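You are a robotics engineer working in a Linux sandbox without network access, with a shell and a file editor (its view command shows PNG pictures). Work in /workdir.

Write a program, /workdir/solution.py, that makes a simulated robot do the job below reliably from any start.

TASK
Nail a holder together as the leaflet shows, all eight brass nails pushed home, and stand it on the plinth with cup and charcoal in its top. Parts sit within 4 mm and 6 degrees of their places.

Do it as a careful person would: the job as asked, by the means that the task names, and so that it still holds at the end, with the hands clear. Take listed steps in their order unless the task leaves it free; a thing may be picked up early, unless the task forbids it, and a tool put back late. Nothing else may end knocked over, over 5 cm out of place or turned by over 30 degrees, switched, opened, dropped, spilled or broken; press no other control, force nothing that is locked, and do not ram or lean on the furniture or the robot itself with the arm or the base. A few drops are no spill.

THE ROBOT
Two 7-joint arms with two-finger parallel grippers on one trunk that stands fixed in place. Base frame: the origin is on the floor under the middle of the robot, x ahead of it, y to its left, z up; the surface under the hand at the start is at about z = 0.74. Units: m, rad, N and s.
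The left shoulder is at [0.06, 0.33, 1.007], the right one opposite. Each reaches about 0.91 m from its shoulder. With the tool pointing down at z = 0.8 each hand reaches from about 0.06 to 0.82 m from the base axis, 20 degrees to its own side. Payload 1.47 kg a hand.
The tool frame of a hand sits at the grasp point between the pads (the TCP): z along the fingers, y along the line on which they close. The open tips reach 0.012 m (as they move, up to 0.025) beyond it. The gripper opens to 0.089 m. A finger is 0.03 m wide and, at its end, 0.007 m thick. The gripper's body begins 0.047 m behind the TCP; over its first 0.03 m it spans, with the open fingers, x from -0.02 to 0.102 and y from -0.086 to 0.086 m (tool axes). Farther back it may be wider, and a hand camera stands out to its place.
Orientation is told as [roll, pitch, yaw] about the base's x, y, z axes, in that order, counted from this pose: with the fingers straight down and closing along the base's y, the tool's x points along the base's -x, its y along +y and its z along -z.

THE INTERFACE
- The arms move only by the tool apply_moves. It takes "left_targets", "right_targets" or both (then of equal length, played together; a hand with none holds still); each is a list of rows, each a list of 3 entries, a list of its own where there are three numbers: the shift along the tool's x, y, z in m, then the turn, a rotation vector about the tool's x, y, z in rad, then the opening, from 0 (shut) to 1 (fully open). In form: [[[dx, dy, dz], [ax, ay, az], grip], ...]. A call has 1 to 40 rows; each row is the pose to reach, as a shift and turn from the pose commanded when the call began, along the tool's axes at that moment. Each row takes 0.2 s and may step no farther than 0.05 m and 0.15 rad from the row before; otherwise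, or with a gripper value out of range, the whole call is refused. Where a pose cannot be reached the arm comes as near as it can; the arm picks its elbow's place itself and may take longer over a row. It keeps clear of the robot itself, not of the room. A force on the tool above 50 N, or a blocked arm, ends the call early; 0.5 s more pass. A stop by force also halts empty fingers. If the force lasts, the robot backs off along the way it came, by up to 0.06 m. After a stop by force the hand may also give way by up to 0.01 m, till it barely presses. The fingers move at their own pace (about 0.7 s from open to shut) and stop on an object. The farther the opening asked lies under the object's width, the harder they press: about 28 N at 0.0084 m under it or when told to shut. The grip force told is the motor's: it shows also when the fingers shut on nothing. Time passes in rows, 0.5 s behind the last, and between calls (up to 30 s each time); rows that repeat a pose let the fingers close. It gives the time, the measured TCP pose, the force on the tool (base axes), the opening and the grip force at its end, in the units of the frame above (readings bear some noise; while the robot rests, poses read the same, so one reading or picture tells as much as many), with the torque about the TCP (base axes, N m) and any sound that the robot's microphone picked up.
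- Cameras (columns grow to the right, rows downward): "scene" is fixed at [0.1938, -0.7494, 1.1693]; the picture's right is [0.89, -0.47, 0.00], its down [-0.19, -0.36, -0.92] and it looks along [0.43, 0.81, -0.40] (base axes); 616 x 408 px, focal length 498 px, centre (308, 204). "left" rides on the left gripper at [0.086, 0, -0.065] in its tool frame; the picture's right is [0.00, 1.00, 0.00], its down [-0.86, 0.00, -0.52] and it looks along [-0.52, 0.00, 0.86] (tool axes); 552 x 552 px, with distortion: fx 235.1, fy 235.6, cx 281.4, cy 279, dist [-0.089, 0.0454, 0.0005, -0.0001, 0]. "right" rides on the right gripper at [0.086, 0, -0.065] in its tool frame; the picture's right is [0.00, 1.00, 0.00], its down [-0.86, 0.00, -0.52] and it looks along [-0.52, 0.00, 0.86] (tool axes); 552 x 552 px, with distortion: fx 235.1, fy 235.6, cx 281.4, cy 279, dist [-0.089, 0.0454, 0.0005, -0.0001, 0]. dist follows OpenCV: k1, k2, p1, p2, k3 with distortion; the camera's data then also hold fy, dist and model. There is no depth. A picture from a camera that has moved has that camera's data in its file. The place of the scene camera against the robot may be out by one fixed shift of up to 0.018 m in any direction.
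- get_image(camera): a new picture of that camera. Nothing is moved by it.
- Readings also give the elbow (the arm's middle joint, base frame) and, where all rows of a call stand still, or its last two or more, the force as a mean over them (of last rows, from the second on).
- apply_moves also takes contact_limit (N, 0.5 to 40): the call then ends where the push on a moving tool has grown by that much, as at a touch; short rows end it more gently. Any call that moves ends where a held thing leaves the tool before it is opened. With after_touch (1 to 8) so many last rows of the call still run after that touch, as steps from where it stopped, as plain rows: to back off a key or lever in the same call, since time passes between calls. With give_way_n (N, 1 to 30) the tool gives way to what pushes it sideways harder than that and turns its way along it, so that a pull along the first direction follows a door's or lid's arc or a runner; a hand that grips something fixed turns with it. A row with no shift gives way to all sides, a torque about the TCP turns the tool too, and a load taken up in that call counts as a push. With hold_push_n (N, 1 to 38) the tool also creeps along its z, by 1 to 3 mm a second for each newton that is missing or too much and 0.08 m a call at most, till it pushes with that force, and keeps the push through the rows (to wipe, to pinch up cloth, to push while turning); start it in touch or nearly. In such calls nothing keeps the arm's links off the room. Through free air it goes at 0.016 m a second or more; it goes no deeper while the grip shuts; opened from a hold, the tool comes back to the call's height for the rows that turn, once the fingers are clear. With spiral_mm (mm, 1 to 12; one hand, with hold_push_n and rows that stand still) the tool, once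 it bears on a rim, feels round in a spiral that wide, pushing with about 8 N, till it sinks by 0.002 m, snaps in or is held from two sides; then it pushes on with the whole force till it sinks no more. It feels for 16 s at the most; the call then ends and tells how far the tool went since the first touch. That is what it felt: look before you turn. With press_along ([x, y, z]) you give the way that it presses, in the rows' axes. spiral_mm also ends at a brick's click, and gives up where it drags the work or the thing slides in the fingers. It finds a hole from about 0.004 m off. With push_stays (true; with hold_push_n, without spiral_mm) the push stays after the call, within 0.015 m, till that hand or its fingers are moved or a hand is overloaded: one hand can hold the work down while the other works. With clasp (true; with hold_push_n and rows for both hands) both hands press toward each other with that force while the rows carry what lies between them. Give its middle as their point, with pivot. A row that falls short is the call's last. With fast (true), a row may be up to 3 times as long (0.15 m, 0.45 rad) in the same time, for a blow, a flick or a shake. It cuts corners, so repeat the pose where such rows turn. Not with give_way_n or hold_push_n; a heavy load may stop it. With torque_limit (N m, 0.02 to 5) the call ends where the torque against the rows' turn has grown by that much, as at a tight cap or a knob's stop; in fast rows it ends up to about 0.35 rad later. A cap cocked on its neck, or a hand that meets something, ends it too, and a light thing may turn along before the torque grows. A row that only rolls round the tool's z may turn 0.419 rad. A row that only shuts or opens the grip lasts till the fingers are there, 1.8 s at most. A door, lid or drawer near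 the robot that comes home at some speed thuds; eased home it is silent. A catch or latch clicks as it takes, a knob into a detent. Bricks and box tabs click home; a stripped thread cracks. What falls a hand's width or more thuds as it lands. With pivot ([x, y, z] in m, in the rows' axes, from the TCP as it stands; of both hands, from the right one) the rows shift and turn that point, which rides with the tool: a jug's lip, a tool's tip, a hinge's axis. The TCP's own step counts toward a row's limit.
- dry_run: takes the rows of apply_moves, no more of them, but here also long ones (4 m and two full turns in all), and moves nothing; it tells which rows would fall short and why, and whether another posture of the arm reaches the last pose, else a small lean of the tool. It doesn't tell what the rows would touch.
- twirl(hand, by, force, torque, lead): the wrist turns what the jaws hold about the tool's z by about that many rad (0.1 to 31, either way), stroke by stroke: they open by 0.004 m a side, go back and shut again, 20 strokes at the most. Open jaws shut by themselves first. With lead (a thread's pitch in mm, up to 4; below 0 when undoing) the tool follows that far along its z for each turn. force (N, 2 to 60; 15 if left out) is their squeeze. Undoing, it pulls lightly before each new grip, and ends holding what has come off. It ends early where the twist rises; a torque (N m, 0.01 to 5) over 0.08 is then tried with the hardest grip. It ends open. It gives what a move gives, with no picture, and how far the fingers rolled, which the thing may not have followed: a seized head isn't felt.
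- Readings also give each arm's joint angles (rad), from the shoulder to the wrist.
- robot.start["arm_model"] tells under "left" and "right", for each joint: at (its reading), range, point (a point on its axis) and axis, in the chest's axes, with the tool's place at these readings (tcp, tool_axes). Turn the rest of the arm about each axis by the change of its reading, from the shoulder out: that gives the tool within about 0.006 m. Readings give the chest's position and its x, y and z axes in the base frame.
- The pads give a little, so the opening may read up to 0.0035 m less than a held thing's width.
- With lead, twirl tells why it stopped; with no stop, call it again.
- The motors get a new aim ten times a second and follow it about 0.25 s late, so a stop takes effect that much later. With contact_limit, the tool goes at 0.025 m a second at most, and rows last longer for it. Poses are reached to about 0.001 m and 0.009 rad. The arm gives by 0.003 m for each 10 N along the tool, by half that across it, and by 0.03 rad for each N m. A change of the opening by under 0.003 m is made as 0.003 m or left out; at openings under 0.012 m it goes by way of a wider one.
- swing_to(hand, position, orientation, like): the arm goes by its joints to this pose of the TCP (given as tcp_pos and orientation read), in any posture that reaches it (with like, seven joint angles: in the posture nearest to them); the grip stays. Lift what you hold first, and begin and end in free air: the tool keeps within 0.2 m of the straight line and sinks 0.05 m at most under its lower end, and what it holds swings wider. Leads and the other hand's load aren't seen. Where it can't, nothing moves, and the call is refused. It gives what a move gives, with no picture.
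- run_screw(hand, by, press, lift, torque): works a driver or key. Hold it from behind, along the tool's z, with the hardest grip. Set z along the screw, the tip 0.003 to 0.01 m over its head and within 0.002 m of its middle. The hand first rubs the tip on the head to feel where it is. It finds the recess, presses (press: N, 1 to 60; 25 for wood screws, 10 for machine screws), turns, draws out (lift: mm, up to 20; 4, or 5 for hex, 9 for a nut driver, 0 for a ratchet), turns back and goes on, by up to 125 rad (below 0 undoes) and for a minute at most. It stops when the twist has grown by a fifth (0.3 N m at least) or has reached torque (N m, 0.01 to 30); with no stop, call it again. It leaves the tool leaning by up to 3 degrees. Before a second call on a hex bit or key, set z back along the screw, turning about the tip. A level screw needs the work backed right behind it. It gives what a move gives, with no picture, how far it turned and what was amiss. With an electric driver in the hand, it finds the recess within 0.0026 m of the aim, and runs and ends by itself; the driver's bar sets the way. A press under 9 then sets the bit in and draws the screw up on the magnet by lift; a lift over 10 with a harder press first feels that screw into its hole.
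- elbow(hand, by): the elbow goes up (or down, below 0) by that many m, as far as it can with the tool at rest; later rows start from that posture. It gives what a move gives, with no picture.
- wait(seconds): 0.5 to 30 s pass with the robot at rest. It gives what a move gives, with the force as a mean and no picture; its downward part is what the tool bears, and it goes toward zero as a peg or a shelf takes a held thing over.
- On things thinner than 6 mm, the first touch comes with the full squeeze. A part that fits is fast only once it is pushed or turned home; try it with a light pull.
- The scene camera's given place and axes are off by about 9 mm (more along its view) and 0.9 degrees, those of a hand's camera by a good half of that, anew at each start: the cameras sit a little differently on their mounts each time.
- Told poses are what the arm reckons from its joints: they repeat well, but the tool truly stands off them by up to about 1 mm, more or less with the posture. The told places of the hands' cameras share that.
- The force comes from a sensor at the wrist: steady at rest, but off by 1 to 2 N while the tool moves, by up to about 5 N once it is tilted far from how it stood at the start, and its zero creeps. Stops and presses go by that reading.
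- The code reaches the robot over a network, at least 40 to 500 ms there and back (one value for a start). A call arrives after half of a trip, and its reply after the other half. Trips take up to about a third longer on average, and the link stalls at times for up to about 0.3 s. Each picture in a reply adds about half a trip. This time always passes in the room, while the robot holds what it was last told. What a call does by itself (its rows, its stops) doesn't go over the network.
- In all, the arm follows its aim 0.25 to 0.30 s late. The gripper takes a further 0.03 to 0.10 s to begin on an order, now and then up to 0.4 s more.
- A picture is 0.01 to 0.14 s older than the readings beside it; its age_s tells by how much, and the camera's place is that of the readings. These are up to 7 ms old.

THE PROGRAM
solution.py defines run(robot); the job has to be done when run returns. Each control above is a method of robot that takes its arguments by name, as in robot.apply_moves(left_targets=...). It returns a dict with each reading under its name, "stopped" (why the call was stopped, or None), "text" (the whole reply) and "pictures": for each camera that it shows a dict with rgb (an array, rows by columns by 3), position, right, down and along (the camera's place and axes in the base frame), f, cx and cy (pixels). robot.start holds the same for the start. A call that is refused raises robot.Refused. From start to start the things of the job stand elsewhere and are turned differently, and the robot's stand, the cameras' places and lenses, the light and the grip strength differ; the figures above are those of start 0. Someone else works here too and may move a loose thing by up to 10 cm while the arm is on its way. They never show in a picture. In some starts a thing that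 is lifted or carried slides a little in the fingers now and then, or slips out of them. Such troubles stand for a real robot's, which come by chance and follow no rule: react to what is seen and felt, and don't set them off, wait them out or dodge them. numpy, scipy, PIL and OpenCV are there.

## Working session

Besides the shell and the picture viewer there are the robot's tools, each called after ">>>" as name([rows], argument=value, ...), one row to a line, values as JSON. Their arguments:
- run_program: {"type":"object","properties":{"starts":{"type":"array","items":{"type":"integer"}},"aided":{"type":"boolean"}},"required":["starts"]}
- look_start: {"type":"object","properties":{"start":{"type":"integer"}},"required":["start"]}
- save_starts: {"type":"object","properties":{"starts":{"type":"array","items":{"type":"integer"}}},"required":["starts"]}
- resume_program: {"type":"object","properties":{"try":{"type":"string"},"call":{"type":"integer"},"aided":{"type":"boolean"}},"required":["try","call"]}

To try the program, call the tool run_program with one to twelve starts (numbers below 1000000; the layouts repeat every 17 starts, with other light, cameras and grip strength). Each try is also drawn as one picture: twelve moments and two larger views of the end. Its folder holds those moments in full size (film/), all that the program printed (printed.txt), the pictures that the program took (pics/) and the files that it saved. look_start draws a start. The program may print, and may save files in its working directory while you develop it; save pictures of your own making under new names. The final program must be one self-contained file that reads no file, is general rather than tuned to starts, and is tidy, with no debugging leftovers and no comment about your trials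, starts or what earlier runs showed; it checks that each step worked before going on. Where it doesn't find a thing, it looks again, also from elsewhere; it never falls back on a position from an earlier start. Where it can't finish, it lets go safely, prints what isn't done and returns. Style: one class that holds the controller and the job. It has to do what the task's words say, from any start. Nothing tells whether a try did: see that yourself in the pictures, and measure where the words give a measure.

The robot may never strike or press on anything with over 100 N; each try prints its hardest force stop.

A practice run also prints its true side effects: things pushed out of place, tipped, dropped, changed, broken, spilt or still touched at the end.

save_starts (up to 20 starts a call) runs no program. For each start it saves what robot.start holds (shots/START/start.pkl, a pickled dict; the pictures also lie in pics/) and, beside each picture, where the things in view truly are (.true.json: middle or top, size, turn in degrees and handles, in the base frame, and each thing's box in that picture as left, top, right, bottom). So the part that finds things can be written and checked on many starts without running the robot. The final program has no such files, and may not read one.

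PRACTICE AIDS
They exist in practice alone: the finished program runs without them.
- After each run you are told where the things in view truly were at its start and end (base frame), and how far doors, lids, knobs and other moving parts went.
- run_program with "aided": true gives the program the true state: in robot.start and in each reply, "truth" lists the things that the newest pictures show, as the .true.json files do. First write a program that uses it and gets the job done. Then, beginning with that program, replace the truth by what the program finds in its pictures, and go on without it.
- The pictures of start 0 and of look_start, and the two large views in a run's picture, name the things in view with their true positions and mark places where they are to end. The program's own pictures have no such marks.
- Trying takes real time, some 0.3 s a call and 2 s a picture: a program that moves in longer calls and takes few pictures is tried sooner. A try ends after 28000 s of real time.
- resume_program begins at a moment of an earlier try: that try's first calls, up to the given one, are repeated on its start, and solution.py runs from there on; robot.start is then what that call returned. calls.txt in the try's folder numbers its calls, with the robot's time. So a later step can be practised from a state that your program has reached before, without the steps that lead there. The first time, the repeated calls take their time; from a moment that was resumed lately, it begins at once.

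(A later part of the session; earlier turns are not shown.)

```bash
cd /workdir && ls && wc -l src/*.py && cat src/a_math.py src/b_shape.py src/c_parts.py
```

```text
dev
pics
runs
shots
solution.py
src
start0
tmp
   163 src/a_math.py
   143 src/b_shape.py
   139 src/c_parts.py
   222 src/d_view.py
   104 src/e_fallen.py
   119 src/e_nail.py
   137 src/e_ways.py
   367 src/f_job.py
   132 src/g_find.py
   125 src/h_handle.py
   208 src/i_carry.py
   175 src/j_work.py
  2034 total
import contextlib
import functools
import itertools
from types import SimpleNamespace

import cv2
import numpy as np
from scipy.ndimage import distance_transform_edt, map_coordinates
from scipy.optimize import differential_evolution
from scipy.sparse.csgraph import dijkstra
from scipy.spatial import ConvexHull
from scipy.spatial.distance import cdist
from scipy.spatial.transform import Rotation

MM = 0.001
DEG = np.pi / 180
LEFT, RIGHT = "left", "right"
OTHER = {LEFT: RIGHT, RIGHT: LEFT}
SIDE = {LEFT: 1, RIGHT: -1}


# Poses are 4 x 4 matrices.

def shift(x=0.0, y=0.0, z=0.0):
    pose = np.eye(4)
    pose[:3, 3] = x, y, z
    return pose


def at_mm(x=0.0, y=0.0, z=0.0):
    return shift(x * MM, y * MM, z * MM)


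def turn(x=0.0, y=0.0, z=0.0):
    pose = np.eye(4)
    pose[:3, :3] = cv2.Rodrigues(np.array([x, y, z], float))[0]
    return pose


def turn_between(a, b):
    return turn(*unit(np.cross(a, b)) * np.arccos(np.clip(np.dot(a, b), -1, 1)))


def inverse(pose):
    out = np.eye(4)
    out[:3, :3] = pose[:3, :3].T
    out[:3, 3] = -pose[:3, 3] @ pose[:3, :3]
    return out


def rotvec(pose):
    return Rotation.from_matrix(pose[:3, :3]).as_rotvec()


def carry(pose, points):
    return np.asarray(points, float) @ pose[:3, :3].T + pose[:3, 3]


def placed(pose, position):
    out = pose.copy()
    out[:3, 3] = position
    return out


def heading(pose):
    return np.arctan2(pose[1, 0], pose[0, 0])


def norm(v):
    return np.linalg.norm(v, axis=-1)


def unit(v):
    return v / np.maximum(norm(v), 1e-12)[..., None]


def dot(a, b):
    return (a * b).sum(-1)


def wrap(angle):
    return (angle + np.pi) % (2 * np.pi) - np.pi


DOWN, OVER, ON_EDGE = turn(y=np.pi), turn(x=np.pi), turn(x=np.pi / 2)


# Arm kinematics, from the model that the robot tells.

def arm_from(model, chest):
    tool = np.eye(4)
    tool[:3, :3] = Rotation.from_matrix(np.transpose(model["tool_axes"])).as_matrix()
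    tool[:3, 3] = model["tcp"]
    return SimpleNamespace(at=np.array(model["at"]), range=np.array(model["range"]), tool=chest @ tool,
                           point=carry(chest, model["point"]), axis=unit(np.array(model["axis"]) @ chest[:3, :3].T))


def hinge(arm, joint, angles):
    """The motions of one joint turned by each of the angles."""
    out = np.tile(np.eye(4), (len(angles), 1, 1))
    skew = np.cross(np.eye(3), arm.axis[joint])
    out[:, :3, :3] += np.sin(angles)[:, None, None] * skew + (1 - np.cos(angles))[:, None, None] * (skew @ skew)
    out[:, :3, 3] = arm.point[joint] - out[:, :3, :3] @ arm.point[joint]
    return out


def each(motions, point):
    return motions[:, :3, :3] @ point + motions[:, :3, 3]


def forward(arm, postures):
    """Tool poses, elbows and wrists for rows of joint angles."""
    change = np.atleast_2d(postures) - arm.at
    chain = list(itertools.accumulate((hinge(arm, j, change[:, j]) for j in range(7)), np.matmul))
    return chain[6] @ arm.tool, each(chain[2], arm.point[3]), each(chain[3], arm.point[4])


def longest(arm):
    return norm(arm.point[3] - arm.point[0]) + norm(arm.point[4] - arm.point[3])


def overreach(arm, pose):
    """By how much the arm is too short for a pose."""
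    wrist, shoulder = carry(inverse(arm.tool), arm.point[4]), carry(inverse(pose), arm.point[0])
    return np.hypot(norm(shoulder[:2]) - norm(wrist[:2]), shoulder[2] - wrist[2]) - longest(arm)


def angle_about(axis, a, b):
    return np.arctan2(dot(np.cross(a, b), axis), dot(a, b) - dot(a, axis) * dot(b, axis))


def two_hinges(first, second, a, b, branch):
    """Angles about two axes at right angles that take a to b, and whether there are any."""
    along_first, along_second = dot(b, first), dot(a, second)
    rest = dot(b, b) - along_first ** 2 - along_second ** 2
    between = (along_first[:, None] * first + along_second[:, None] * second
               + (branch * np.sqrt(np.maximum(rest, 0)))[:, None] * np.cross(first, second))
    return angle_about(first, between, b), angle_about(second, a, between), rest >= 0


def postures_for(arm, pose, count=180):
    """Rows of joint angles that reach the pose, spread over the arm's self-motion."""
    shoulder, elbow, wrist = arm.point[0], arm.point[3], arm.point[4]
    last = np.linspace(*arm.range[6], count) - arm.at[6]
    six = pose @ inverse(arm.tool) @ hinge(arm, 6, -last)
    upper, fore = shoulder - elbow, wrist - elbow
    cosine = (dot(upper, upper) + dot(fore, fore) - norm(each(six, wrist) - shoulder) ** 2) / (2 * norm(upper) * norm(fore))
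    pick = np.repeat(np.flatnonzero(abs(cosine) < 1), 4)
    if not len(pick):
        return np.zeros((0, 7))
    six, q = six[pick], np.zeros((len(pick), 7))
    bend = angle_about(arm.axis[3], upper, fore)
    q[:, 6], q[:, 3] = last[pick], np.sign(bend) * np.arccos(cosine[pick]) - bend
    q[:, 5], q[:, 4], good = two_hinges(-arm.axis[5], -arm.axis[4], each(hinge(arm, 3, -q[:, 3]), shoulder) - wrist,
                                        each(np.linalg.inv(six), shoulder) - wrist, np.resize([1, 1, -1, -1], len(q)))
    ball = (six @ hinge(arm, 5, -q[:, 5]) @ hinge(arm, 4, -q[:, 4]) @ hinge(arm, 3, -q[:, 3]))[:, :3, :3]
    q[:, 0], q[:, 1], _ = two_hinges(arm.axis[0], arm.axis[1], np.tile(arm.axis[2], (len(q), 1)),
                                     ball @ arm.axis[2], np.resize([1, -1], len(q)))
    rest = (hinge(arm, 1, -q[:, 1]) @ hinge(arm, 0, -q[:, 0]))[:, :3, :3] @ ball
    q[:, 2] = angle_about(arm.axis[2], arm.axis[1], rest @ arm.axis[1])
    middle = arm.range.mean(1)
    q = wrap(q + arm.at - middle) + middle
    return q[good & (q > arm.range[:, 0]).all(1) & (q < arm.range[:, 1]).all(1)]


# Shapes: corners, edges with the normals of their two faces, and convex solids as rows of planes.

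def convex(corners):
    corners = np.array(corners, float) * MM
    hull = ConvexHull(corners)
    edges, faces = [], []
    for i, neighbours in enumerate(hull.neighbors):
        for k, j in enumerate(neighbours):
            if j > i and hull.equations[i, :3] @ hull.equations[j, :3] < 0.96:
                edges.append(np.delete(hull.simplices[i], k))
                faces.append(hull.equations[[i, j], :3])
    return SimpleNamespace(corners=corners, edges=np.array(edges), faces=np.array(faces),
                           solids=[np.unique(hull.equations.round(5), axis=0)])


def box(x, y, z):
    return convex(list(itertools.product(x, y, z)))


def ring(outline, face):
    """The edges of a closed outline that runs anticlockwise round its material; face is 1 on top, -1 below."""
    corners = np.array(outline, float) * MM
    index = np.arange(len(corners))
    outward = unit(np.cross(np.roll(corners, -1, 0) - corners, [0, 0, 1]))
    return SimpleNamespace(corners=corners, edges=np.c_[index, np.roll(index, -1)], solids=[],
                           faces=np.stack([outward, np.tile([0.0, 0.0, face], (len(index), 1))], 1))


def filling(shape):
    """The same body without edges."""
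    return SimpleNamespace(corners=shape.corners, edges=shape.edges[:0], faces=shape.faces[:0], solids=shape.solids)


def union(*shapes):
    first = np.cumsum([0] + [len(s.corners) for s in shapes])
    return SimpleNamespace(corners=np.vstack([s.corners for s in shapes]),
                           edges=np.vstack([s.edges + n for s, n in zip(shapes, first)]),
                           faces=np.vstack([s.faces for s in shapes]), solids=sum((s.solids for s in shapes), []))


def joined(*parts):
    """Parts as one body, without the seams."""
    def bare(part):
        keep = gap_to(part.corners[part.edges].mean(1), union(*[p for p in parts if p is not part]).solids) > 0.6 * MM
        return SimpleNamespace(corners=part.corners, edges=part.edges[keep], faces=part.faces[keep], solids=part.solids)

    return union(*map(bare, parts))


def solids_at(shape, pose):
    back = inverse(pose)
    return [planes @ back for planes in shape.solids]


def moved(shape, pose):
    return SimpleNamespace(corners=carry(pose, shape.corners), edges=shape.edges,
                           faces=shape.faces @ pose[:3, :3].T, solids=solids_at(shape, pose))


def edge_samples(shape, spacing=3 * MM):
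    """Points along the edges, with the edges' directions and faces."""
    start, end = shape.corners[shape.edges[:, 0]], shape.corners[shape.edges[:, 1]]
    counts = np.round(norm(end - start) / spacing).astype(int)
    edge = np.repeat(np.arange(len(counts)), counts)
    part = np.concatenate([(np.arange(n) + 0.7) / (n + 0.4) for n in counts])[:, None]
    return SimpleNamespace(points=start[edge] * (1 - part) + end[edge] * part, along=unit(end - start)[edge],
                           faces=shape.faces[edge], edge=edge, part=part)


def hidden(eye, points, solids):
    """Which points have a solid between themselves and the eye."""
    out = np.zeros(len(points), bool)
    rays = points - eye
    for planes in solids:
        height, rate = planes[:, :3] @ eye + planes[:, 3] + 0.3 * MM, planes[:, :3] @ rays.T
        crossing = -height[:, None] / np.where(abs(rate) < 1e-12, 1e-12, rate)
        out |= np.where(rate <= -1e-12, crossing, 0).max(0) < np.where(rate > -1e-12, crossing, 1).min(0)
    return out


def grown(solids, margin):
    return [planes - [0, 0, 0, margin] for planes in solids]


def gap_to(points, solids):
    """A lower bound of each point's distance from the solids."""
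    columns, out = np.vstack([points.reshape(-1, 3).T, np.ones(points.size // 3)]), np.full(points.size // 3, np.inf)
    for planes in solids:
        out = np.minimum(out, (planes @ columns).max(0))
    return out.reshape(points.shape[:-1])


def tip_reach(width):
    """How far the finger tips stand beyond the TCP at an opening."""
    return np.sqrt(0.055 ** 2 - (width / 2 - 0.0085) ** 2) - 0.0298


def hand_shape(width, margin=0.0):
    """Fingers, knuckles and body of a hand, in its tool frame."""
    half, tip, m = width / 2 / MM, tip_reach(width) / MM, margin / MM
    parts = [convex([(x * a, y * b, z) for x, y, z in ((25 + m, 52 + m, m - 46), (37 + m, 52 + m, -150))
                     for a in (-1, 1) for b in (-1, 1)])]
    for side in (-1, 1):
        parts.append(box((-16 - m, 16 + m), (side * (half - m), side * (half + 7 + m)), (tip - 55, tip + m)))
        parts.append(box((-9 - m, 9 + m), (side * half, side * (half + 14 + m)), (tip - 55, tip - 11 + m)))
        parts.append(convex([(x, side * y, z) for x in (-17 - m, 17 + m) for y, z in (
            (half - m, tip - 42 + m), (half + 19 + m, tip - 42 + m), (half * 0.8 + 52 + m, tip - 64 - half / 3 + m),
            (half * 0.8 + 52 + m, -85), (10, -85))]))
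    return union(*parts)


@functools.lru_cache(None)
def whole_hand(width_mm):
    """A hand with its camera, its cable and the wrist."""
    return union(hand_shape(width_mm * MM), box((-62, -30), (-20, 20), (-123, -77)), box((30, 116), (-22, 22), (-122, -57)),
                 convex([(55 * np.cos(a), 55 * np.sin(a), z) for a in np.arange(8) * np.pi / 4 for z in (-150, -330)]))


def filled(corners):
    """Points all over a convex body."""
    pairs = np.array(list(itertools.combinations(corners, 2)))
    return np.vstack([corners] + [pairs[:, 0] * part + pairs[:, 1] * (1 - part) for part in (0.25, 0.5, 0.75)])


@functools.lru_cache(None)
def hand_probes(width_mm):
    """Points that stand for the hand in its tool frame, and the room that each needs."""
    half, tip = width_mm / 2, tip_reach(width_mm * MM) / MM
    bodies = [(3, [(x * a, 50 * b, z) for x, z in ((20, -47), (23, -77)) for a in (-1, 1) for b in (-1, 0, 1)]),
              (3, [(x * a, y * b, z) for x, y, z in ((27, 49, -95), (37, 42, -150)) for a in (-1, 1) for b in (-1, 1)]),
              (2, list(itertools.product((-56, -35), (-16, 16), (-118, -80.5))))]
    for side in (-1, 1):
        bodies += [(0, [(a * x, side * y, z) for a in (-1, 1) for y in (half, half + 7) for x, z in ((13, tip), (15.5, tip - 4))]),
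                   (0.5, list(itertools.product((-15.5, 15.5), (side * half, side * (half + 7)), (tip - 42, tip - 8)))),
                   (0.5, list(itertools.product((-9, 9), [side * (half + 13)], (tip - 42, tip - 10)))),
                   (3, [(a * x, side * y, z) for a in (-1, 1) for x, y, z in (
                       (16, half + 2, tip - 42), (16, half + 18, tip - 42), (9, half * 0.8 + 51, tip - 59 - half / 2.5))])]
    groups = [(room, filled(np.array(corners, float))) for room, corners in bodies]
    groups += [(24, [(89, 0, -82)]), (14, [(70, 0, -100), (52, 0, -112)]), (54, [(0, 0, z) for z in (-170, -210, -250)])]
    return (np.vstack([points for _, points in groups]) * MM,
            np.concatenate([np.full(len(points), room) for room, points in groups]) * MM)


# The things, in mm. Panels, holder and bays have x toward the wide end, y across the holder and z up as they lie in the jig.

THICK = 7.5
FLARE, RISE = 0.083, 0.062
HOLE_X = 50


def half_width(x):
    return 41.6 + FLARE * x


def half_depth(x):
    return 28.2 + RISE * x


def slab(outline, low, high, fillings):
    top, bottom = ring([(x, y, high) for x, y in outline], 1), ring([(x, y, low) for x, y in outline], -1)
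    faces = np.stack([top.faces[:, 0], np.roll(top.faces[:, 0], 1, 0)], 1)
    sharp = np.flatnonzero(dot(faces[:, 0], faces[:, 1]) < 0.9)
    uprights = SimpleNamespace(corners=np.vstack([top.corners, bottom.corners]), edges=np.c_[sharp, sharp + len(outline)],
                               faces=faces[sharp], solids=[])
    return union(top, bottom, uprights, *[filling(convex([(x, y, z) for x, y in part for z in (low, high)])) for part in fillings])


def panel_shape(end, half, horn, notch, narrow, wide):
    side = [(notch - end, -narrow), (-end, horn - half(-end)), (-end, -half(-end)),
            (end, -half(end)), (end, horn - half(end)), (end - notch, -wide)]
    middle = [(x, s * half(x)) for x in (notch - end, end - notch) for s in (-1, 1)]
    return slab(side + [(x, -y) for x, y in side[::-1]], -THICK / 2, THICK / 2,
                [middle, side[1:5], [(x, -y) for x, y in side[1:5]]])


def jig_shape():
    def wall(x):
        return half_width(x) + 0.7

    parts = [ring([(-106, -149.4, 12), (88, -149.4, 12), (88, 149.4, 12), (-106, 149.4, 12)], 1),
             filling(box((-106, 88), (-149.4, 149.4), (0, 12)))]
    for y0, floor in ((75, 33.7), (-75, 21.4)):
        parts.append(convex([(x, y0 + s * (wall(x) + 10), z) for x in (-88, 88) for s in (-1, 1) for z in (12, floor - RISE * x)]))
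        for s, (e, inner) in itertools.product((-1, 1), ((-1, 27.2), (1, 40.2))):
            def profile(x, thickness):
                low, top = floor - RISE * x, 97.4 + RISE * x
                return (0, low), (thickness, low), (thickness, top), (2.3, top), (0, top - 2.9)

            parts.append(convex([(x, y0 + s * (wall(x) + d), z) for x in (e * 63.6, e * 88) for d, z in profile(x, 10)]))
            parts.append(convex([(e * (80 + d), y0 + s * y, z) for y in (inner, wall(e * 80)) for d, z in profile(e * 84, 8)]))
    parts.append(convex([(x, 75 + s * (33.2 + FLARE * x - d), z - RISE * x) for x in (-48.9, 48.9) for s in (-1, 1)
                         for d, z in ((0, 33.7), (0, 59.9), (2.9, 64.8))]))
    for e in (-1, 1):
        parts.append(convex([(e * x, 75 + s * wall(e * x), 33.7 - RISE * e * 80 + z) for s in (-1, 1)
                             for x, z in ((77, 0), (82.1, 0), (82.1, 13.4), (80, 13.4), (77, 7.6))]))
    return union(*parts)


def plinth_shape():
    half = [(46, -46), (46, -24.4), (39, -15.8), (39, 15.8), (46, 24.4), (46, 46)]
    base = slab(half + [(-x, -y) for x, y in half], 0, 17.5,
                [list(itertools.product(x, y)) for x, y in (((-39, 39), (-46, 46)), ((-46, 46), (24, 46)), ((-46, 46), (-46, -24)))])
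    return union(base, convex([(a * (22 - d), b * (26 - d), z) for a in (-1, 1) for b in (-1, 1)
                               for d, z in ((0, 17.5), (0, 36.8), (2.7, 41.5))]))


def cup_shape():
    def rim(x, y, z):
        half = [(x, 4 - y), (x, y - 4), (x - 4, y), (4 - x, y)]
        return [(a, b, z) for a, b in half] + [(-a, -b, z) for a, b in half]

    top, foot = rim(28.2, 35.5, 40), rim(23.8, 30.4, 0)
    walls = [[(x * k, y * k, z) for x, y, z in (top[i], top[i - 1], foot[i], foot[i - 1]) for k in (0.975, 1)] for i in range(8)]
    return union(ring(top, 1), ring(foot, -1), ring(rim(23.2, 29.6, 0.8), 1),
                 *[filling(convex(wall)) for wall in walls + [foot + rim(23.8, 30.4, 0.8)]],
                 *[box((s * 28.2, s * 42), (-19, 19), (39.3, 40.1)) for s in (-1, 1)])


def circle(radius, count):
    return [(radius * np.cos(a), radius * np.sin(a)) for a in np.arange(count) * 2 * np.pi / count]


def mouths(outline, *poses):
    """The edges of an opening at each pose in the upper face of a part, and likewise in its lower face."""
    edges = ring([(x, y, 0) for x, y in outline], 1)
    edges.faces[:, 0] = edges.faces[:, 1]
    return union(*[moved(edges, side @ pose) for pose in poses for side in (np.eye(4), OVER)])


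KEYHOLE = [(-18.3, 0), (-13.5, 9), (-7, 13.6), (-3, 11), (7.5, 13.5), (15, 11.5), (21, 6.3), (23.4, 0)]
HOLES = np.array([(x, s * (half_width(x) - THICK / 2), THICK / 2) for x in (-HOLE_X, HOLE_X) for s in (-1, 1)]) * MM
FACE_PANEL = union(panel_shape(79, half_width, 6.4, 12.9, 15.5, 26.7), mouths(circle(1.4, 8), *[shift(*hole) for hole in HOLES]),
                   mouths(KEYHOLE + [(x, -y) for x, y in KEYHOLE[-2:0:-1]], at_mm(z=THICK / 2)))
SIDE_PANEL = union(moved(panel_shape(75.7, half_depth, 4.8, 10, 9.7, 17.5), ON_EDGE),
                   mouths(circle(1.4, 8), *[at_mm(x, 0, half_depth(x)) for x in (-HOLE_X, HOLE_X)]))
JIG, PLINTH, CUP = jig_shape(), plinth_shape(), cup_shape()
CHARCOAL = slab(circle(16.7, 16), -8, 8, [circle(16.7, 16)])
NAIL_BLOCK = box((-40, 40), (-75, 75), (0, 13))
SLOTTED_BLOCK = box((-50, 50), (-42, 42), (0, 28))
RACK = box((-43, 43), (-110, 110), (0, 19.5))
STANDS = {"rack": (RACK, "keyhole panel"), "slotted block": (SLOTTED_BLOCK, "side panel")}
LEAFLET = union(convex([(x, y, z) for y in (-211, 211) for x, z in ((0, 1), (148, 265), (151, 264), (3, 0))]),
                filling(convex([(x, y, z) for y in (-200, 200) for x, z in ((3, 0), (149, 262), (153, 262), (195, 0))])))

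# The table top round the jig, which is screwed to it, and what borders on it: the wall and the next bench.
TABLE_TOP = 0.74
TABLE = np.array([(-0.23, -0.52), (0.3, 0.46)])
HANDY = 0.42, -0.08
BORDERS = union(box((295, 400), (-900, 900), (0, 900)), box((-300, 300), (550, 900), (0, 60)), box((-300, 300), (720, 900), (0, 280)))

# Places: the panels in the holder, the holder in the bays and on the plinth, the cup in the holder.
SIDE_PLACES = [shift(y=s * (half_width(0) - THICK / 2) * MM) @ turn(z=s * np.arctan(FLARE)) for s in (-1, 1)]
FACE_PLACE = shift(z=(half_depth(0) + THICK / 2) * MM) @ turn(y=-np.arctan(RISE))
BAY_A, BAY_B = shift(0, 75 * MM, 62 * MM), shift(0, -75 * MM, 62 * MM)
ON_PLINTH = shift(z=96.5 * MM) @ turn(y=-90 * DEG)
CUP_PLACE = turn(y=90 * DEG) @ shift(z=(66 - 39.3) * MM)
SIDES = union(*[moved(SIDE_PANEL, place) for place in SIDE_PLACES])
TROUGH = joined(SIDES, moved(FACE_PANEL, FACE_PLACE))
HOLDER = joined(TROUGH, moved(FACE_PANEL, OVER @ FACE_PLACE))

# How the loose things rest, above the table top.
SIDE_REST = shift(z=40.3 * MM) @ turn(y=-np.arctan(RISE))
FACE_REST = shift(z=23.6 * MM)
CHARCOAL_REST = shift(z=8 * MM)

# The hands.
WIDE_OPEN = 0.0888
LIMB = convex([(x, y, z) for x, y in circle(55, 8) for z in (-35, 360)])
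EYE = np.array([0.086, 0, -0.065])
SIGHT = unit(np.array([-0.3, 0, 1]))
AROUND = np.array([(x, y, 0) for x, y in circle(15 * MM, 6)])

# A nail as balls (x, y, z, radius), with its origin in the middle of the head and z toward the point.
NAIL_LENGTH, HEAD_RADIUS, HEAD_HALF = 20 * MM, 4.5 * MM, 2 * MM
NAIL_POINT = np.array([0, 0, NAIL_LENGTH])
NAIL_BALLS = np.array([(0, 0, z, min(1.05, 0.3 * (20 - z))) for z in np.linspace(2.5, 19, 18)] + [(0, 0, 0.2, 2.1)]
                      + [(x, y, 1.1, 1.5) for x, y in circle(3.15, 14)] + [(x, y, 0.3, 1.9) for x, y in circle(2.1, 7)]) * MM
NAIL = union(convex([(x, y, z) for x, y in circle(4.5, 12) for z in (-1.5, 2)]), box((-1, 1), (-1, 1), (2, 20)))
LYING_NAILS = [turn(z=yaw * DEG) @ turn(y=90 * DEG) @ at_mm(z=-along) for yaw in range(0, 360, 12) for along in (0, 3, 8)]
UPRIGHT_NAILS = [at_mm(x, y, -2.5) for x in (-4, 0, 4) for y in (-4, 0, 4)]
```

```bash
cd /workdir && cat src/d_view.py src/e_fallen.py src/e_nail.py
```

```text
# Pictures. A view holds a picture, its lens, the poses of tool and camera, and the solids of the other hand.

def project(view, points, camera=None):
    camera = view.camera if camera is None else camera
    local = (points - camera[:3, 3]) @ camera[:3, :3]
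    depth = np.maximum(local[..., 2], 1e-4)
    x, y = np.clip(local[..., 0] / depth, -3, 3), np.clip(local[..., 1] / depth, -3, 3)
    k1, k2, p1, p2, k3 = view.dist
    r = np.minimum(x * x + y * y, view.widest)
    gain = 1 + r * (k1 + r * (k2 + r * k3))
    bent = np.stack([x * gain + 2 * p1 * x * y + p2 * (r + 2 * x * x), y * gain + p1 * (r + 2 * y * y) + 2 * p2 * x * y], -1)
    return bent * view.focal + view.centre


def sample(image, pixels):
    flat = pixels.reshape(len(pixels), -1, 2).astype(np.float32)
    return cv2.remap(image, flat, None, cv2.INTER_LINEAR).reshape(pixels.shape[:-1] + image.shape[2:])


def free_of_hand(view, margin):
    """The pixels that the hand itself doesn't cover."""
    free = np.zeros(view.rgb.shape[:2], np.float32)
    free[4:-4, 4:-4] = 1
    grid = np.stack(np.meshgrid(np.arange(0, free.shape[1], 4), np.arange(0, free.shape[0], 4)), -1) + 1.5
    eye = view.camera[:3, 3]
    covered = hidden(eye, eye + 0.3 * rays_of(view, grid), solids_at(hand_shape(view.width, margin), view.tool))
    covered = cv2.resize(covered.reshape(grid.shape[:2]).astype(np.float32), free.shape[::-1])
    return free * (covered < 0.3)


def rays_of(view, pixels):
    lens = np.array([[view.focal[0], 0, view.centre[0]], [0, view.focal[1], view.centre[1]], [0, 0, 1]])
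    flat = cv2.undistortPointsIter(np.reshape(pixels, (-1, 1, 2)).astype(float), lens, view.dist, None, None, (3, 20, 1e-4))
    return unit(np.c_[flat[:, 0], np.ones(len(flat))] @ view.camera[:3, :3].T)


def in_sight(view, points, solids=()):
    if not len(points):
        return np.zeros(0, bool)
    seen = sample(view.free, project(view, points)) > 0.99
    seen[seen] = ~hidden(view.camera[:3, 3], points[seen], list(solids) + view.partner)
    return seen


def visible_edges(view, samples, pose, solids):
    points = carry(pose, samples.points)
    facing = dot(samples.faces @ pose[:3, :3].T, unit(view.camera[:3, 3] - points)[:, None])
    index = np.flatnonzero(facing.max(1) > 0.12)
    return index[in_sight(view, points[index], solids)]


def find_edges(view, points, along, reach):
    """For points on model edges: the nearby picture edge, the measure across it, and its strength from 0 to 1.

    The unit of length is a pixel or, close by, 0.6 mm.
    """
    pixels = project(view, points)
    scale = np.maximum(0.6 * MM * view.focal[0] / norm(points - view.camera[:3, 3]), 1)[:, None]
    tangent = unit(project(view, points + along * MM) - pixels) * scale
    across = tangent[:, ::-1] * [1, -1]
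    steps = np.arange(-reach - 1, reach + 1.1, 0.5)
    line = pixels[:, None] + steps[:, None] * across[:, None]
    profile = sum(sample(view.tone, line + k * tangent[:, None]) for k in (-1.5, -0.5, 0.5, 1.5)) / 4
    slope = norm(profile[:, 2:] - profile[:, :-2])
    before, here, after, steps = slope[:, :-2], slope[:, 1:-1], slope[:, 2:], steps[2:-2]
    merit = np.sqrt(here) * (here >= before) * (here > after) * np.exp(-(steps / reach) ** 2)
    rows, best = np.arange(len(pixels)), merit.argmax(1)
    before, here, after = before[rows, best], here[rows, best], after[rows, best]
    offset = steps[best] + np.clip(0.25 * (after - before) / np.maximum(2 * here - before - after, 1e-6), -0.25, 0.25)
    strength = np.clip((here - 0.015) / 0.06, 0, 1) * (merit[rows, best] > 0)
    return pixels + offset[:, None] * across, across / scale ** 2, strength


def solve(misfit, weights, spread, tolerance, start):
    """Robust least squares for small changes that are expected within their spread."""
    change = start.copy()
    base = misfit(change)
    slopes = np.stack([(misfit(change + step) - base) / 1e-5 for step in 1e-5 * np.eye(len(change))], 1)
    prior = np.diag(1 / np.square(spread))
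    for _ in range(6):
        trust = weights / (1 + ((base + slopes @ (change - start)) / tolerance) ** 2) ** 2
        change = start - np.linalg.solve(slopes.T @ (slopes * trust[:, None]) + prior, slopes.T @ (base * trust) + prior @ start)
    return change


def nudge(change):
    return shift(*change[:3]) @ turn(*change[3:6])


def nudged(pose, change, frame=None):
    """A pose shifted along a frame's axes and turned about them; without one, the base axes at the pose's own origin."""
    frame = shift(*pose[:3, 3]) if frame is None else frame
    return frame @ nudge(change) @ inverse(frame) @ pose


def told_camera(picture):
    told = np.eye(4)
    told[:3, :3] = Rotation.from_matrix(np.transpose([picture["right"], picture["down"], picture["along"]])).as_matrix()
    return placed(told, picture["position"])


def make_view(picture, mount, correction, width, margin):
    rgb = np.asarray(picture["rgb"], np.float32)
    told = told_camera(picture)
    view = SimpleNamespace(rgb=rgb, tone=cv2.GaussianBlur(np.sqrt(rgb + 8) / 5, (0, 0), 0.6), width=width, partner=[],
                           told=told, camera=told @ correction, tool=told @ inverse(mount),
                           dist=np.array(picture.get("dist", np.zeros(5)), float),
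                           focal=np.array([picture["f"], picture.get("fy", picture["f"])]),
                           centre=np.array([picture["cx"], picture["cy"]]) - 0.5)
    view.widest = 1.3 * np.sum((view.centre / view.focal) ** 2)
    view.free = free_of_hand(view, margin)
    return view


def fit_pose(views, shape, pose, spread, around=(), reaches=(5, 3, 2, 1.5), frame=None, calibrate=False):
    """Lays a shape's edges on those in the views.

    The spread says how far the pose may move and turn in the frame. Gives the pose, the share
    of the edges that agree, and (when calibrating) what is to be added to the cameras' poses.
    """
    samples = edge_samples(shape, 2 * MM)
    spread = np.maximum(np.r_[spread, [5 * MM] * 3 + [0.01] * 3] if calibrate else spread, 1e-7) * 0.3
    change, agreement = np.zeros(len(spread)), 0.0

    def camera(view, c):
        return view.camera @ nudge(c[6:]) if calibrate else view.camera

    def misfit(c):
        points = carry(nudged(pose, c, frame), samples.points)
        return np.concatenate([dot(project(v, points[i], camera(v, c)) - at, across) for v, i, at, across, _ in found])

    for reach in reaches:
        now, found = nudged(pose, change, frame), []
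        for view in views:
            trial = SimpleNamespace(**{**vars(view), "camera": camera(view, change)})
            index = visible_edges(trial, samples, now, solids_at(shape, now) + list(around))
            if len(index):
                found.append((view, index) + find_edges(trial, carry(now, samples.points[index]),
                                                        samples.along[index] @ now[:3, :3].T, reach))
        if sum(len(f[1]) for f in found) < 20:
            return pose, 0.0, np.eye(4)
        strength = np.concatenate([f[4] for f in found])
        change = solve(misfit, strength, spread, 0.6 * reach, change)
        agreement = np.mean(strength * np.exp(-misfit(change) ** 2))
    return nudged(pose, change, frame), agreement, nudge(change[6:]) if calibrate else np.eye(4)


def ground_grid(low, high, cell):
    return np.stack(np.meshgrid(np.arange(low[0], high[0], cell), np.arange(low[1], high[1], cell)), -1)


def at_height(grid, z):
    return np.concatenate([grid, np.full(grid.shape[:-1] + (1,), z)], -1)


def grain_at(views, grid, z):
    """How the pictures' edges run on a level plane: doubled directions, at most 1 long."""
    total, count = np.zeros(grid.shape, np.float32), np.zeros(grid.shape[:2], np.float32)
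    for view in views:
        pixels = project(view, at_height(grid, z))
        plan = cv2.GaussianBlur(sample(view.tone, pixels), (0, 0), 0.7)
        gx, gy = cv2.Sobel(plan, -1, 1, 0) / 8, cv2.Sobel(plan, -1, 0, 1) / 8
        xx, yy, xy = dot(gx, gx), dot(gy, gy), dot(gx, gy)
        weight = cv2.erode(sample(view.free, pixels), np.ones((5, 5))) / (1 + (norm(at_height(grid, z) - view.camera[:3, 3]) / 0.4) ** 4)
        total += np.dstack([xx - yy, 2 * xy]) * (weight / (xx + yy + 0.002))[..., None]
        count += weight
    return total / (count[..., None] + 0.05)


def search(views, shape, rest, low, high, yaws, count, cell=2.5 * MM):
    """The likeliest poses of a shape that lies as in rest, anywhere between two corners and at any of the yaws."""
    lying = moved(shape, rest)
    samples = edge_samples(lying, 2 * cell)
    upper = (samples.faces[:, :, 2].max(1) > 0.45) & ~hidden(np.array([0, 0, 50.0]), samples.points, lying.solids)
    points, along = samples.points[upper], samples.along[upper]
    size = int(norm(points[:, :2]).max() / cell) + 2
    grid = ground_grid(np.asarray(low[:2]) - size * cell, np.asarray(high[:2]) + size * cell, cell)
    levels = np.round(points[:, 2] / (1.6 * cell))
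    grain = {level: grain_at(views, grid, points[levels == level, 2].mean()).transpose(2, 0, 1).copy() for level in set(levels)}
    rows, columns = grid.shape[0] - 2 * size, grid.shape[1] - 2 * size
    scores = np.zeros((len(yaws), rows, columns), np.float32)
    for score, yaw in zip(scores, yaws):
        cells = np.round(carry(turn(z=yaw), points)[:, :2] / cell).astype(int) + size
        for (i, j), level, angle in zip(cells, levels, 2 * (np.arctan2(along[:, 1], along[:, 0]) + yaw)):
            window = grain[level][:, j:j + rows, i:i + columns]
            score -= cv2.addWeighted(window[0], np.cos(angle), window[1], np.sin(angle), 0)
    poses = []
    for _ in range(count):
        k, j, i = np.unravel_index(scores.argmax(), scores.shape)
        poses.append((scores[k, j, i] / len(points), shift(*grid[j + size, i + size]) @ turn(z=yaws[k]) @ rest))
        scores[abs(wrap(yaws - yaws[k])) < 0.5, max(j - 6, 0):j + 7, max(i - 6, 0):i + 7] = -np.inf
    return poses


def jig_in(view, guess, far, yaws):
    """The jig's pose as one view shows it, and how well it agrees."""
    found = [hit for up in np.arange(-18, 19, 6) * MM
             for hit in search([view], JIG, shift(z=guess[2, 3] + up), guess[:3, 3] - far, guess[:3, 3] + far,
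                               heading(guess) + yaws, 1, 3 * MM)]
    fits = [fit_pose([view], JIG, pose, [0.02] * 3 + [0.03] * 3, reaches=(7, 5, 4, 3, 2, 1.5))[:2]
            for _, pose in sorted(found, key=lambda hit: -hit[0])[:3]]
    return max(fits, key=lambda fit: fit[1])


def calibrated(views, jig):
    """From one hand's views at several yaws: the jig's pose, their agreement, and how the camera sits off its told pose."""
    fits = [(view,) + jig_in(view, jig, 0.036, np.arange(-2, 3) * DEG) for view in views]
    fits = [(view.told, inverse(view.camera) @ pose) for view, pose, agreement in fits if agreement > 0.8 * max(f[2] for f in fits)]
    corners = JIG.corners[::8]

    def misfit(c):
        return np.ravel([carry(told @ nudge(c[6:]) @ seen, corners) - carry(nudged(jig, c), corners) for told, seen in fits]) / MM

    change = np.zeros(12)
    for tolerance in (20, 2):
        change = solve(misfit, 0.1, np.r_[0.02, 0.02, 1e-6, 1e-6, 1e-6, 0.03, [8 * MM] * 3, [0.01] * 3], tolerance, change)
    for view in views:
        view.camera = view.told @ nudge(change[6:])
    jig, agreement, more = fit_pose(views, JIG, nudged(jig, change), [0.01, 0.01, 0, 0, 0, 0.02], calibrate=True)
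    return jig, agreement, nudge(change[6:]) @ more


# Fallen things in pictures. They may lie in any way, so their edges are first found in space.

def edge_planes(view, items):
    """For each pixel, the normal of the plane through the eye and the edge there, at most 1 long. Known edges are left out."""
    gx, gy = cv2.Sobel(view.tone, -1, 1, 0) / 8, cv2.Sobel(view.tone, -1, 0, 1) / 8
    xx, yy, xy = (cv2.GaussianBlur(dot(a, b), (0, 0), 0.8) for a, b in ((gx, gx), (gy, gy), (gx, gy)))
    angle = np.arctan2(2 * xy, xx - yy) / 2
    strength = view.free * np.hypot(xx - yy, 2 * xy) / (cv2.dilate(xx + yy, np.ones((5, 5))) + 0.001)
    for item in items:
        samples = edge_samples(item.shape, max(item.size / 300, MM))
        for pixel in project(view, carry(item.pose, samples.points[visible_edges(view, samples, item.pose, solids_of(items))])):
            cv2.circle(strength, pixel.round().astype(int).tolist(), 2, 0, -1)
    pixels = ground_grid((0, 0), angle.shape[::-1], 1)
    normals = unit(np.cross(rays_of(view, pixels), rays_of(view, pixels + np.dstack([-np.sin(angle), np.cos(angle)]))))
    return (normals.reshape(angle.shape + (3,)) * np.sqrt(strength)[..., None]).astype(np.float32)


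def edge_cloud(views, planes, items, low, high):
    """Points in free air at which the views agree on an edge, and the directions of these edges."""
    cloud = []
    for z in TABLE_TOP + np.arange(4, 190, 3) * MM:
        points = at_height(ground_grid(low, high, 2 * MM), z)
        normals = np.stack([sample(image, project(view, points)) / (1 + (norm(points - view.camera[:3, 3])[..., None] / 0.4) ** 8)
                            for view, image in zip(views, planes)], 2)
        votes = dot(normals, normals).sum(2)
        points, normals, votes = points[votes > 1.5], normals[votes > 1.5], votes[votes > 1.5]
        spread, axes = np.linalg.eigh(normals.transpose(0, 2, 1) @ normals)
        cloud.append(np.c_[points, axes[:, :, 0], votes - 100 * spread[:, 0]][gaps(points, items) > 3 * MM])
    cloud = np.vstack(cloud)
    cloud = cloud[np.argsort(-cloud[:, 6])[:2000]]
    return cloud[:, :3], cloud[:, 3:6]


def air_at(points, items):
    """How far points are from the things, below 0 inside them. The stands have slots and count as hollow."""
    return np.minimum(gaps(points, [item for item in items if item.name not in STANDS]), gaps(points, items).clip(0))


def poses_from(rotations, positions):
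    poses = np.tile(np.eye(4), (len(positions), 1, 1))
    poses[:, :3, :3], poses[:, :3, 3] = rotations, positions
    return poses


def frames_on(points, directions, count, chance):
    """Poses on edges chosen by chance, with x along the edge."""
    pick = chance.integers(len(points), size=count)
    x = directions[pick] * chance.choice((-1, 1), (count, 1))
    y = unit(np.cross(x, chance.normal(size=(count, 3))))
    return poses_from(np.stack([x, y, np.cross(x, y)], 2), points[pick])


def search_fallen(views, shape, items, low, high, chance):
    """The likeliest poses of a shape that lies in any way among the known things, between two corners."""
    planes = [edge_planes(view, items) for view in views]
    maps = [distance_transform_edt(norm(image) < 0.75, return_indices=True) for image in planes]
    maps = [np.dstack([unit(image)[tuple(index)] * view.free[..., None], distance]).astype(np.float32)
            for view, image, (distance, index) in zip(views, planes, maps)]
    cloud, samples = edge_cloud(views, planes, items, low, high), edge_samples(shape)
    if not len(cloud[0]):
        return []
    few, cell = np.linspace(0, len(samples.points) - 1, 90).astype(int), 5 * MM
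    grid = np.array([at_height(ground_grid(low, high, cell), TABLE_TOP + z) for z in np.arange(-0.03, 0.2, cell)])
    air = air_at(grid, items)

    def merits(poses, blur):
        turned, total, weights = poses[:, :3, :3].transpose(0, 2, 1), 0, 0.5
        points, along = samples.points[few] @ turned + poses[:, None, :3, 3], samples.along[few] @ turned
        for view, image in zip(views, maps):
            edge, toward = sample(image, project(view, points)), view.camera[:3, 3] - poses[:, :3, 3]
            facing = (samples.faces[few] @ (turned @ toward[..., None])[..., 0].T).max(1).T > 0
            miss = (edge[..., 3] / blur) ** 2 + (dot(edge[..., :3], along) / (0.1 + 0.02 * blur)) ** 2
            weight = norm(edge[..., :3]) / (1 + (norm(toward)[:, None] / 0.35) ** 8)
            total, weights = total + (weight * facing * np.exp(-miss)).mean(1), weights + weight.mean(1)
        lowest = map_coordinates(air, (points - grid[0, 0, 0]).T[::-1] / cell, order=1, mode="nearest").min(0)
        return total / weights / (1 + (lowest / MM / (blur + 3)) ** 4)

    def best_of(poses, merit, count):
        rivals = ((cdist(poses[:, :3, 3], poses[:, :3, 3]) < 15 * MM) & (merit > merit[:, None])).sum(1)
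        return poses[np.argsort(-merit * 0.95 ** rivals)[:count]]

    batches = (frames_on(*cloud, 4000, chance) @ np.linalg.inv(frames_on(samples.points, samples.along, 4000, chance)) for _ in range(20))
    kept = np.vstack([poses[np.argsort(-merits(poses, 7))[:60]] for poses in batches])
    kept = best_of(kept, merits(kept, 7), 360)
    for blur in (7, 6, 5, 5, 4, 4, 3, 3, 2.5, 2.5, 2, 2):
        steps = (chance.normal(0, blur * MM / 2, (len(kept), 30, 6)) * np.linspace(0, 1.4, 30)[:, None]).reshape(-1, 6)
        turns = Rotation.from_rotvec(1.5 * steps[:, 3:] / norm(shape.corners).mean()).as_matrix()
        poses = np.repeat(kept, 30, 0) @ poses_from(turns, steps[:, :3])
        merit = merits(poses, blur).reshape(-1, 30)
        kept = best_of(poses[30 * np.arange(len(kept)) + merit.argmax(1)], merit.max(1), int(0.8 * len(kept)))
    return list(kept)


def weighed_fit(views, shape, pose, spread, items, trust):
    """A fitted pose and its merit, which is low if the shape is mostly hidden, floats or sticks in something."""
    around, samples = solids_of(items), edge_samples(shape, 5 * MM)
    pose, agreement, _ = fit_pose(views, shape, pose, spread, around, (4, 3, 2, 1.5))
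    seen, unscreened = (sum(len(visible_edges(view, samples, pose, solids_at(shape, pose) + screens)) for view in views)
                        for screens in (around, []))
    lowest = air_at(carry(pose, np.vstack([shape.corners, samples.points, 0.7 * shape.corners + 0.3 * shape.corners.mean(0)])), items).min()
    twin = any(item.shape is shape and norm(item.pose[:3, 3] - pose[:3, 3]) < 5 * MM for item in items)
    return pose, 0 if twin else trust * agreement * (seen / (unscreened + 1)) ** 0.3 / (1 + (lowest / (6 * MM)) ** 4)


# Nails in pictures.

def yellowness(tone):
    return (tone[..., 1] - tone[..., 2]) / (tone[..., 1] + 0.3)


def surface(grid, solids):
    """The points of a grid, let down onto the table or onto the solids."""
    points = at_height(grid, TABLE_TOP)
    for planes in solids:
        roofs = planes[planes[:, 2] > 0.01]
        tops = np.dstack([grid, ((-grid @ roofs[:, :2].T - roofs[:, 3]) / roofs[:, 2]).min(-1)])
        higher = (gap_to(tops, [planes]) < 0.1 * MM) & (tops[..., 2] > points[..., 2])
        points[higher] = tops[higher]
    return points


def brass_spots(views, solids, low, high):
    """Places where the pictures agree on something small and yellow, the plainest first."""
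    points = surface(ground_grid(low, high, 1.5 * MM), [planes for planes in solids if planes[:, 2].max() > 0.99]) + (0, 0, HEAD_RADIUS)
    maps, spots = [], []
    for view in views:
        yellow = cv2.morphologyEx(cv2.GaussianBlur(yellowness(view.tone), (0, 0), 0.8), cv2.MORPH_TOPHAT, np.ones((17, 17)))
        maps.append(cv2.dilate(yellow, np.ones((3, 3))))
        plan = cv2.GaussianBlur(sample(yellow * view.free, project(view, points)), (0, 0), 1.5)
        peaks = points[(plan > 0.05) & (plan == cv2.dilate(plan, np.ones((13, 13)))) & (norm(points - view.camera[:3, 3]) < 0.45)]
        spots.append(peaks[in_sight(view, peaks, solids)])
    spots = np.vstack(spots)
    if not len(spots):
        return []
    weights = np.array([in_sight(view, spots, solids) / (1 + (norm(spots - view.camera[:3, 3]) / 0.35) ** 6) for view in views])
    values = np.array([sample(yellow, project(view, spots)) for view, yellow in zip(views, maps)])
    plain = ((weights * np.sqrt(values)).sum(0) / (weights.sum(0) + 0.1)) ** 2
    found = []
    for i in np.argsort(-plain):
        if plain[i] > 0.03 and all(norm(spots[i] - spot) > 12 * MM for _, spot in found):
            found.append((plain[i], spots[i]))
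    return found


def brass_at(view, point):
    """Whether a view is much yellower at a point than round it."""
    yellow = yellowness(view.tone)
    return np.median(sample(yellow, project(view, point + AROUND / 8))) > np.median(sample(yellow, project(view, point + AROUND))) + 0.05


def patch_of(view, points, radius, solids=()):
    """The rays and colours of the pixels that look at the space round some points, past the hands and clear of the solids."""
    eye, centre = view.camera[:3, 3], points.mean(0)
    distance = norm(centre - eye)
    if unit(centre - eye) @ view.camera[:3, 2] < 0.55:
        return None
    half = int(2 * (radius + norm(points - centre).max()) / distance * view.focal[0]) + 2
    pixels = (ground_grid((-half, -half), (half, half), 1) + project(view, centre).round()).reshape(-1, 2).astype(int)
    pixels = pixels[((pixels >= 0) & (pixels < view.free.shape[::-1])).all(1)]
    if len(pixels) < 100:
        return None
    rays = rays_of(view, pixels)
    depths = rays @ (points - eye).T
    misses = dot(points - eye, points - eye) - depths ** 2
    ends = eye + rays * np.take_along_axis(depths, misses.argmin(1)[:, None], 1)
    keep = misses.min(1) < radius ** 2
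    keep[keep] = ~(hidden(eye, ends[keep], view.partner + solids_at(hand_shape(view.width), view.tool))
                   | hidden(eye, (ends + radius * rays)[keep], solids))
    if keep.sum() < 100:
        return None
    colours = view.tone[pixels[keep, 1], pixels[keep, 0]]
    return SimpleNamespace(eye=eye, rays=rays[keep], blur=0.4 * distance / view.focal[0], yellow=yellowness(colours),
                           colours=np.linalg.qr(colours - colours.mean(0))[0])


def nail_cover(patch, pose, blur):
    """How much of each pixel a nail covers, scaled to mean 0 and length 1."""
    balls = carry(pose, NAIL_BALLS[:, :3]) - patch.eye
    outside = (np.sqrt(np.maximum(dot(balls, balls) - (patch.rays @ balls.T) ** 2, 0)) - NAIL_BALLS[:, 3]).min(1)
    cover = -np.tanh(outside / (2 * np.hypot(patch.blur, blur)))
    return unit(cover - cover.mean())


def likeness(patches, pose, blur=0.0):
    """How well yellow pixels and a nail at the pose go together, up to 1."""
    return np.average([nail_cover(p, pose, blur) @ unit(p.yellow - p.yellow.mean()) for p in patches],
                      weights=[len(p.rays) for p in patches])


def fit_nail(patches, guesses, spread, frame=None):
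    """Lays a nail on the patches, from the best of the guesses. Gives its pose and its likeness."""
    patches = [patch for patch in patches if patch]
    if not patches:
        return guesses[0], 0.0
    pose, change = max(guesses, key=lambda guess: likeness(patches, guess, 0.6 * MM)), np.zeros(6)

    def misfit(c):
        covers = [nail_cover(p, nudged(pose, c, frame), blur) for p in patches]
        return np.concatenate([(cover - p.colours @ (cover @ p.colours)) * len(cover) ** 0.5 for p, cover in zip(patches, covers)])

    for blur in np.array([1, 1, 0.6, 0.6, 0.3, 0.3, 0, 0, 0, 0]) * MM:
        change = solve(misfit, 0.1, np.maximum(spread, 1e-7), 10, change)
    pose = nudged(pose, change, frame)
    return pose, likeness(patches, pose)


def resting_nail(views, spot, solids, rests):
    """The pose and the likeness of a nail that rests at a spot in about one of the given ways."""
    ground = (0, 0, -1, spot[2] - HEAD_RADIUS + 3 * MM)
    screens = [np.vstack([planes, ground]) for planes in grown(solids, 2 * MM) if gap_to(spot[None] - (0, 0, 6 * MM), [planes])[0] > 0]
    patches = [patch_of(view, spot[None], 26 * MM, screens) for view in views if in_sight(view, spot[None], solids)[0]]
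    return fit_nail(sorted(filter(None, patches), key=lambda patch: patch.blur)[:3], [shift(*spot) @ rest for rest in rests], [0.01, 0.01, 0, 0, 0, 0.5])


def hole_in(view, mouth):
    """Where a view shows a hole on the surface of a mouth's pose, and how dark it is."""
    grid = at_height(ground_grid((-8 * MM, -8 * MM), (8 * MM, 8 * MM), 0.1 * MM), 0)
    light = sample(view.tone, project(view, carry(mouth, grid)))[..., :2].mean(-1)
    dark = cv2.morphologyEx(light, cv2.MORPH_BLACKHAT, cv2.getStructuringElement(cv2.MORPH_ELLIPSE, (47, 47)))
    dark = np.where(norm(grid) < 4 * MM, cv2.GaussianBlur(dark, (0, 0), 7), 0)
    return carry(mouth, grid.reshape(-1, 3)[dark.argmax()]), dark.max() / light.max()
```

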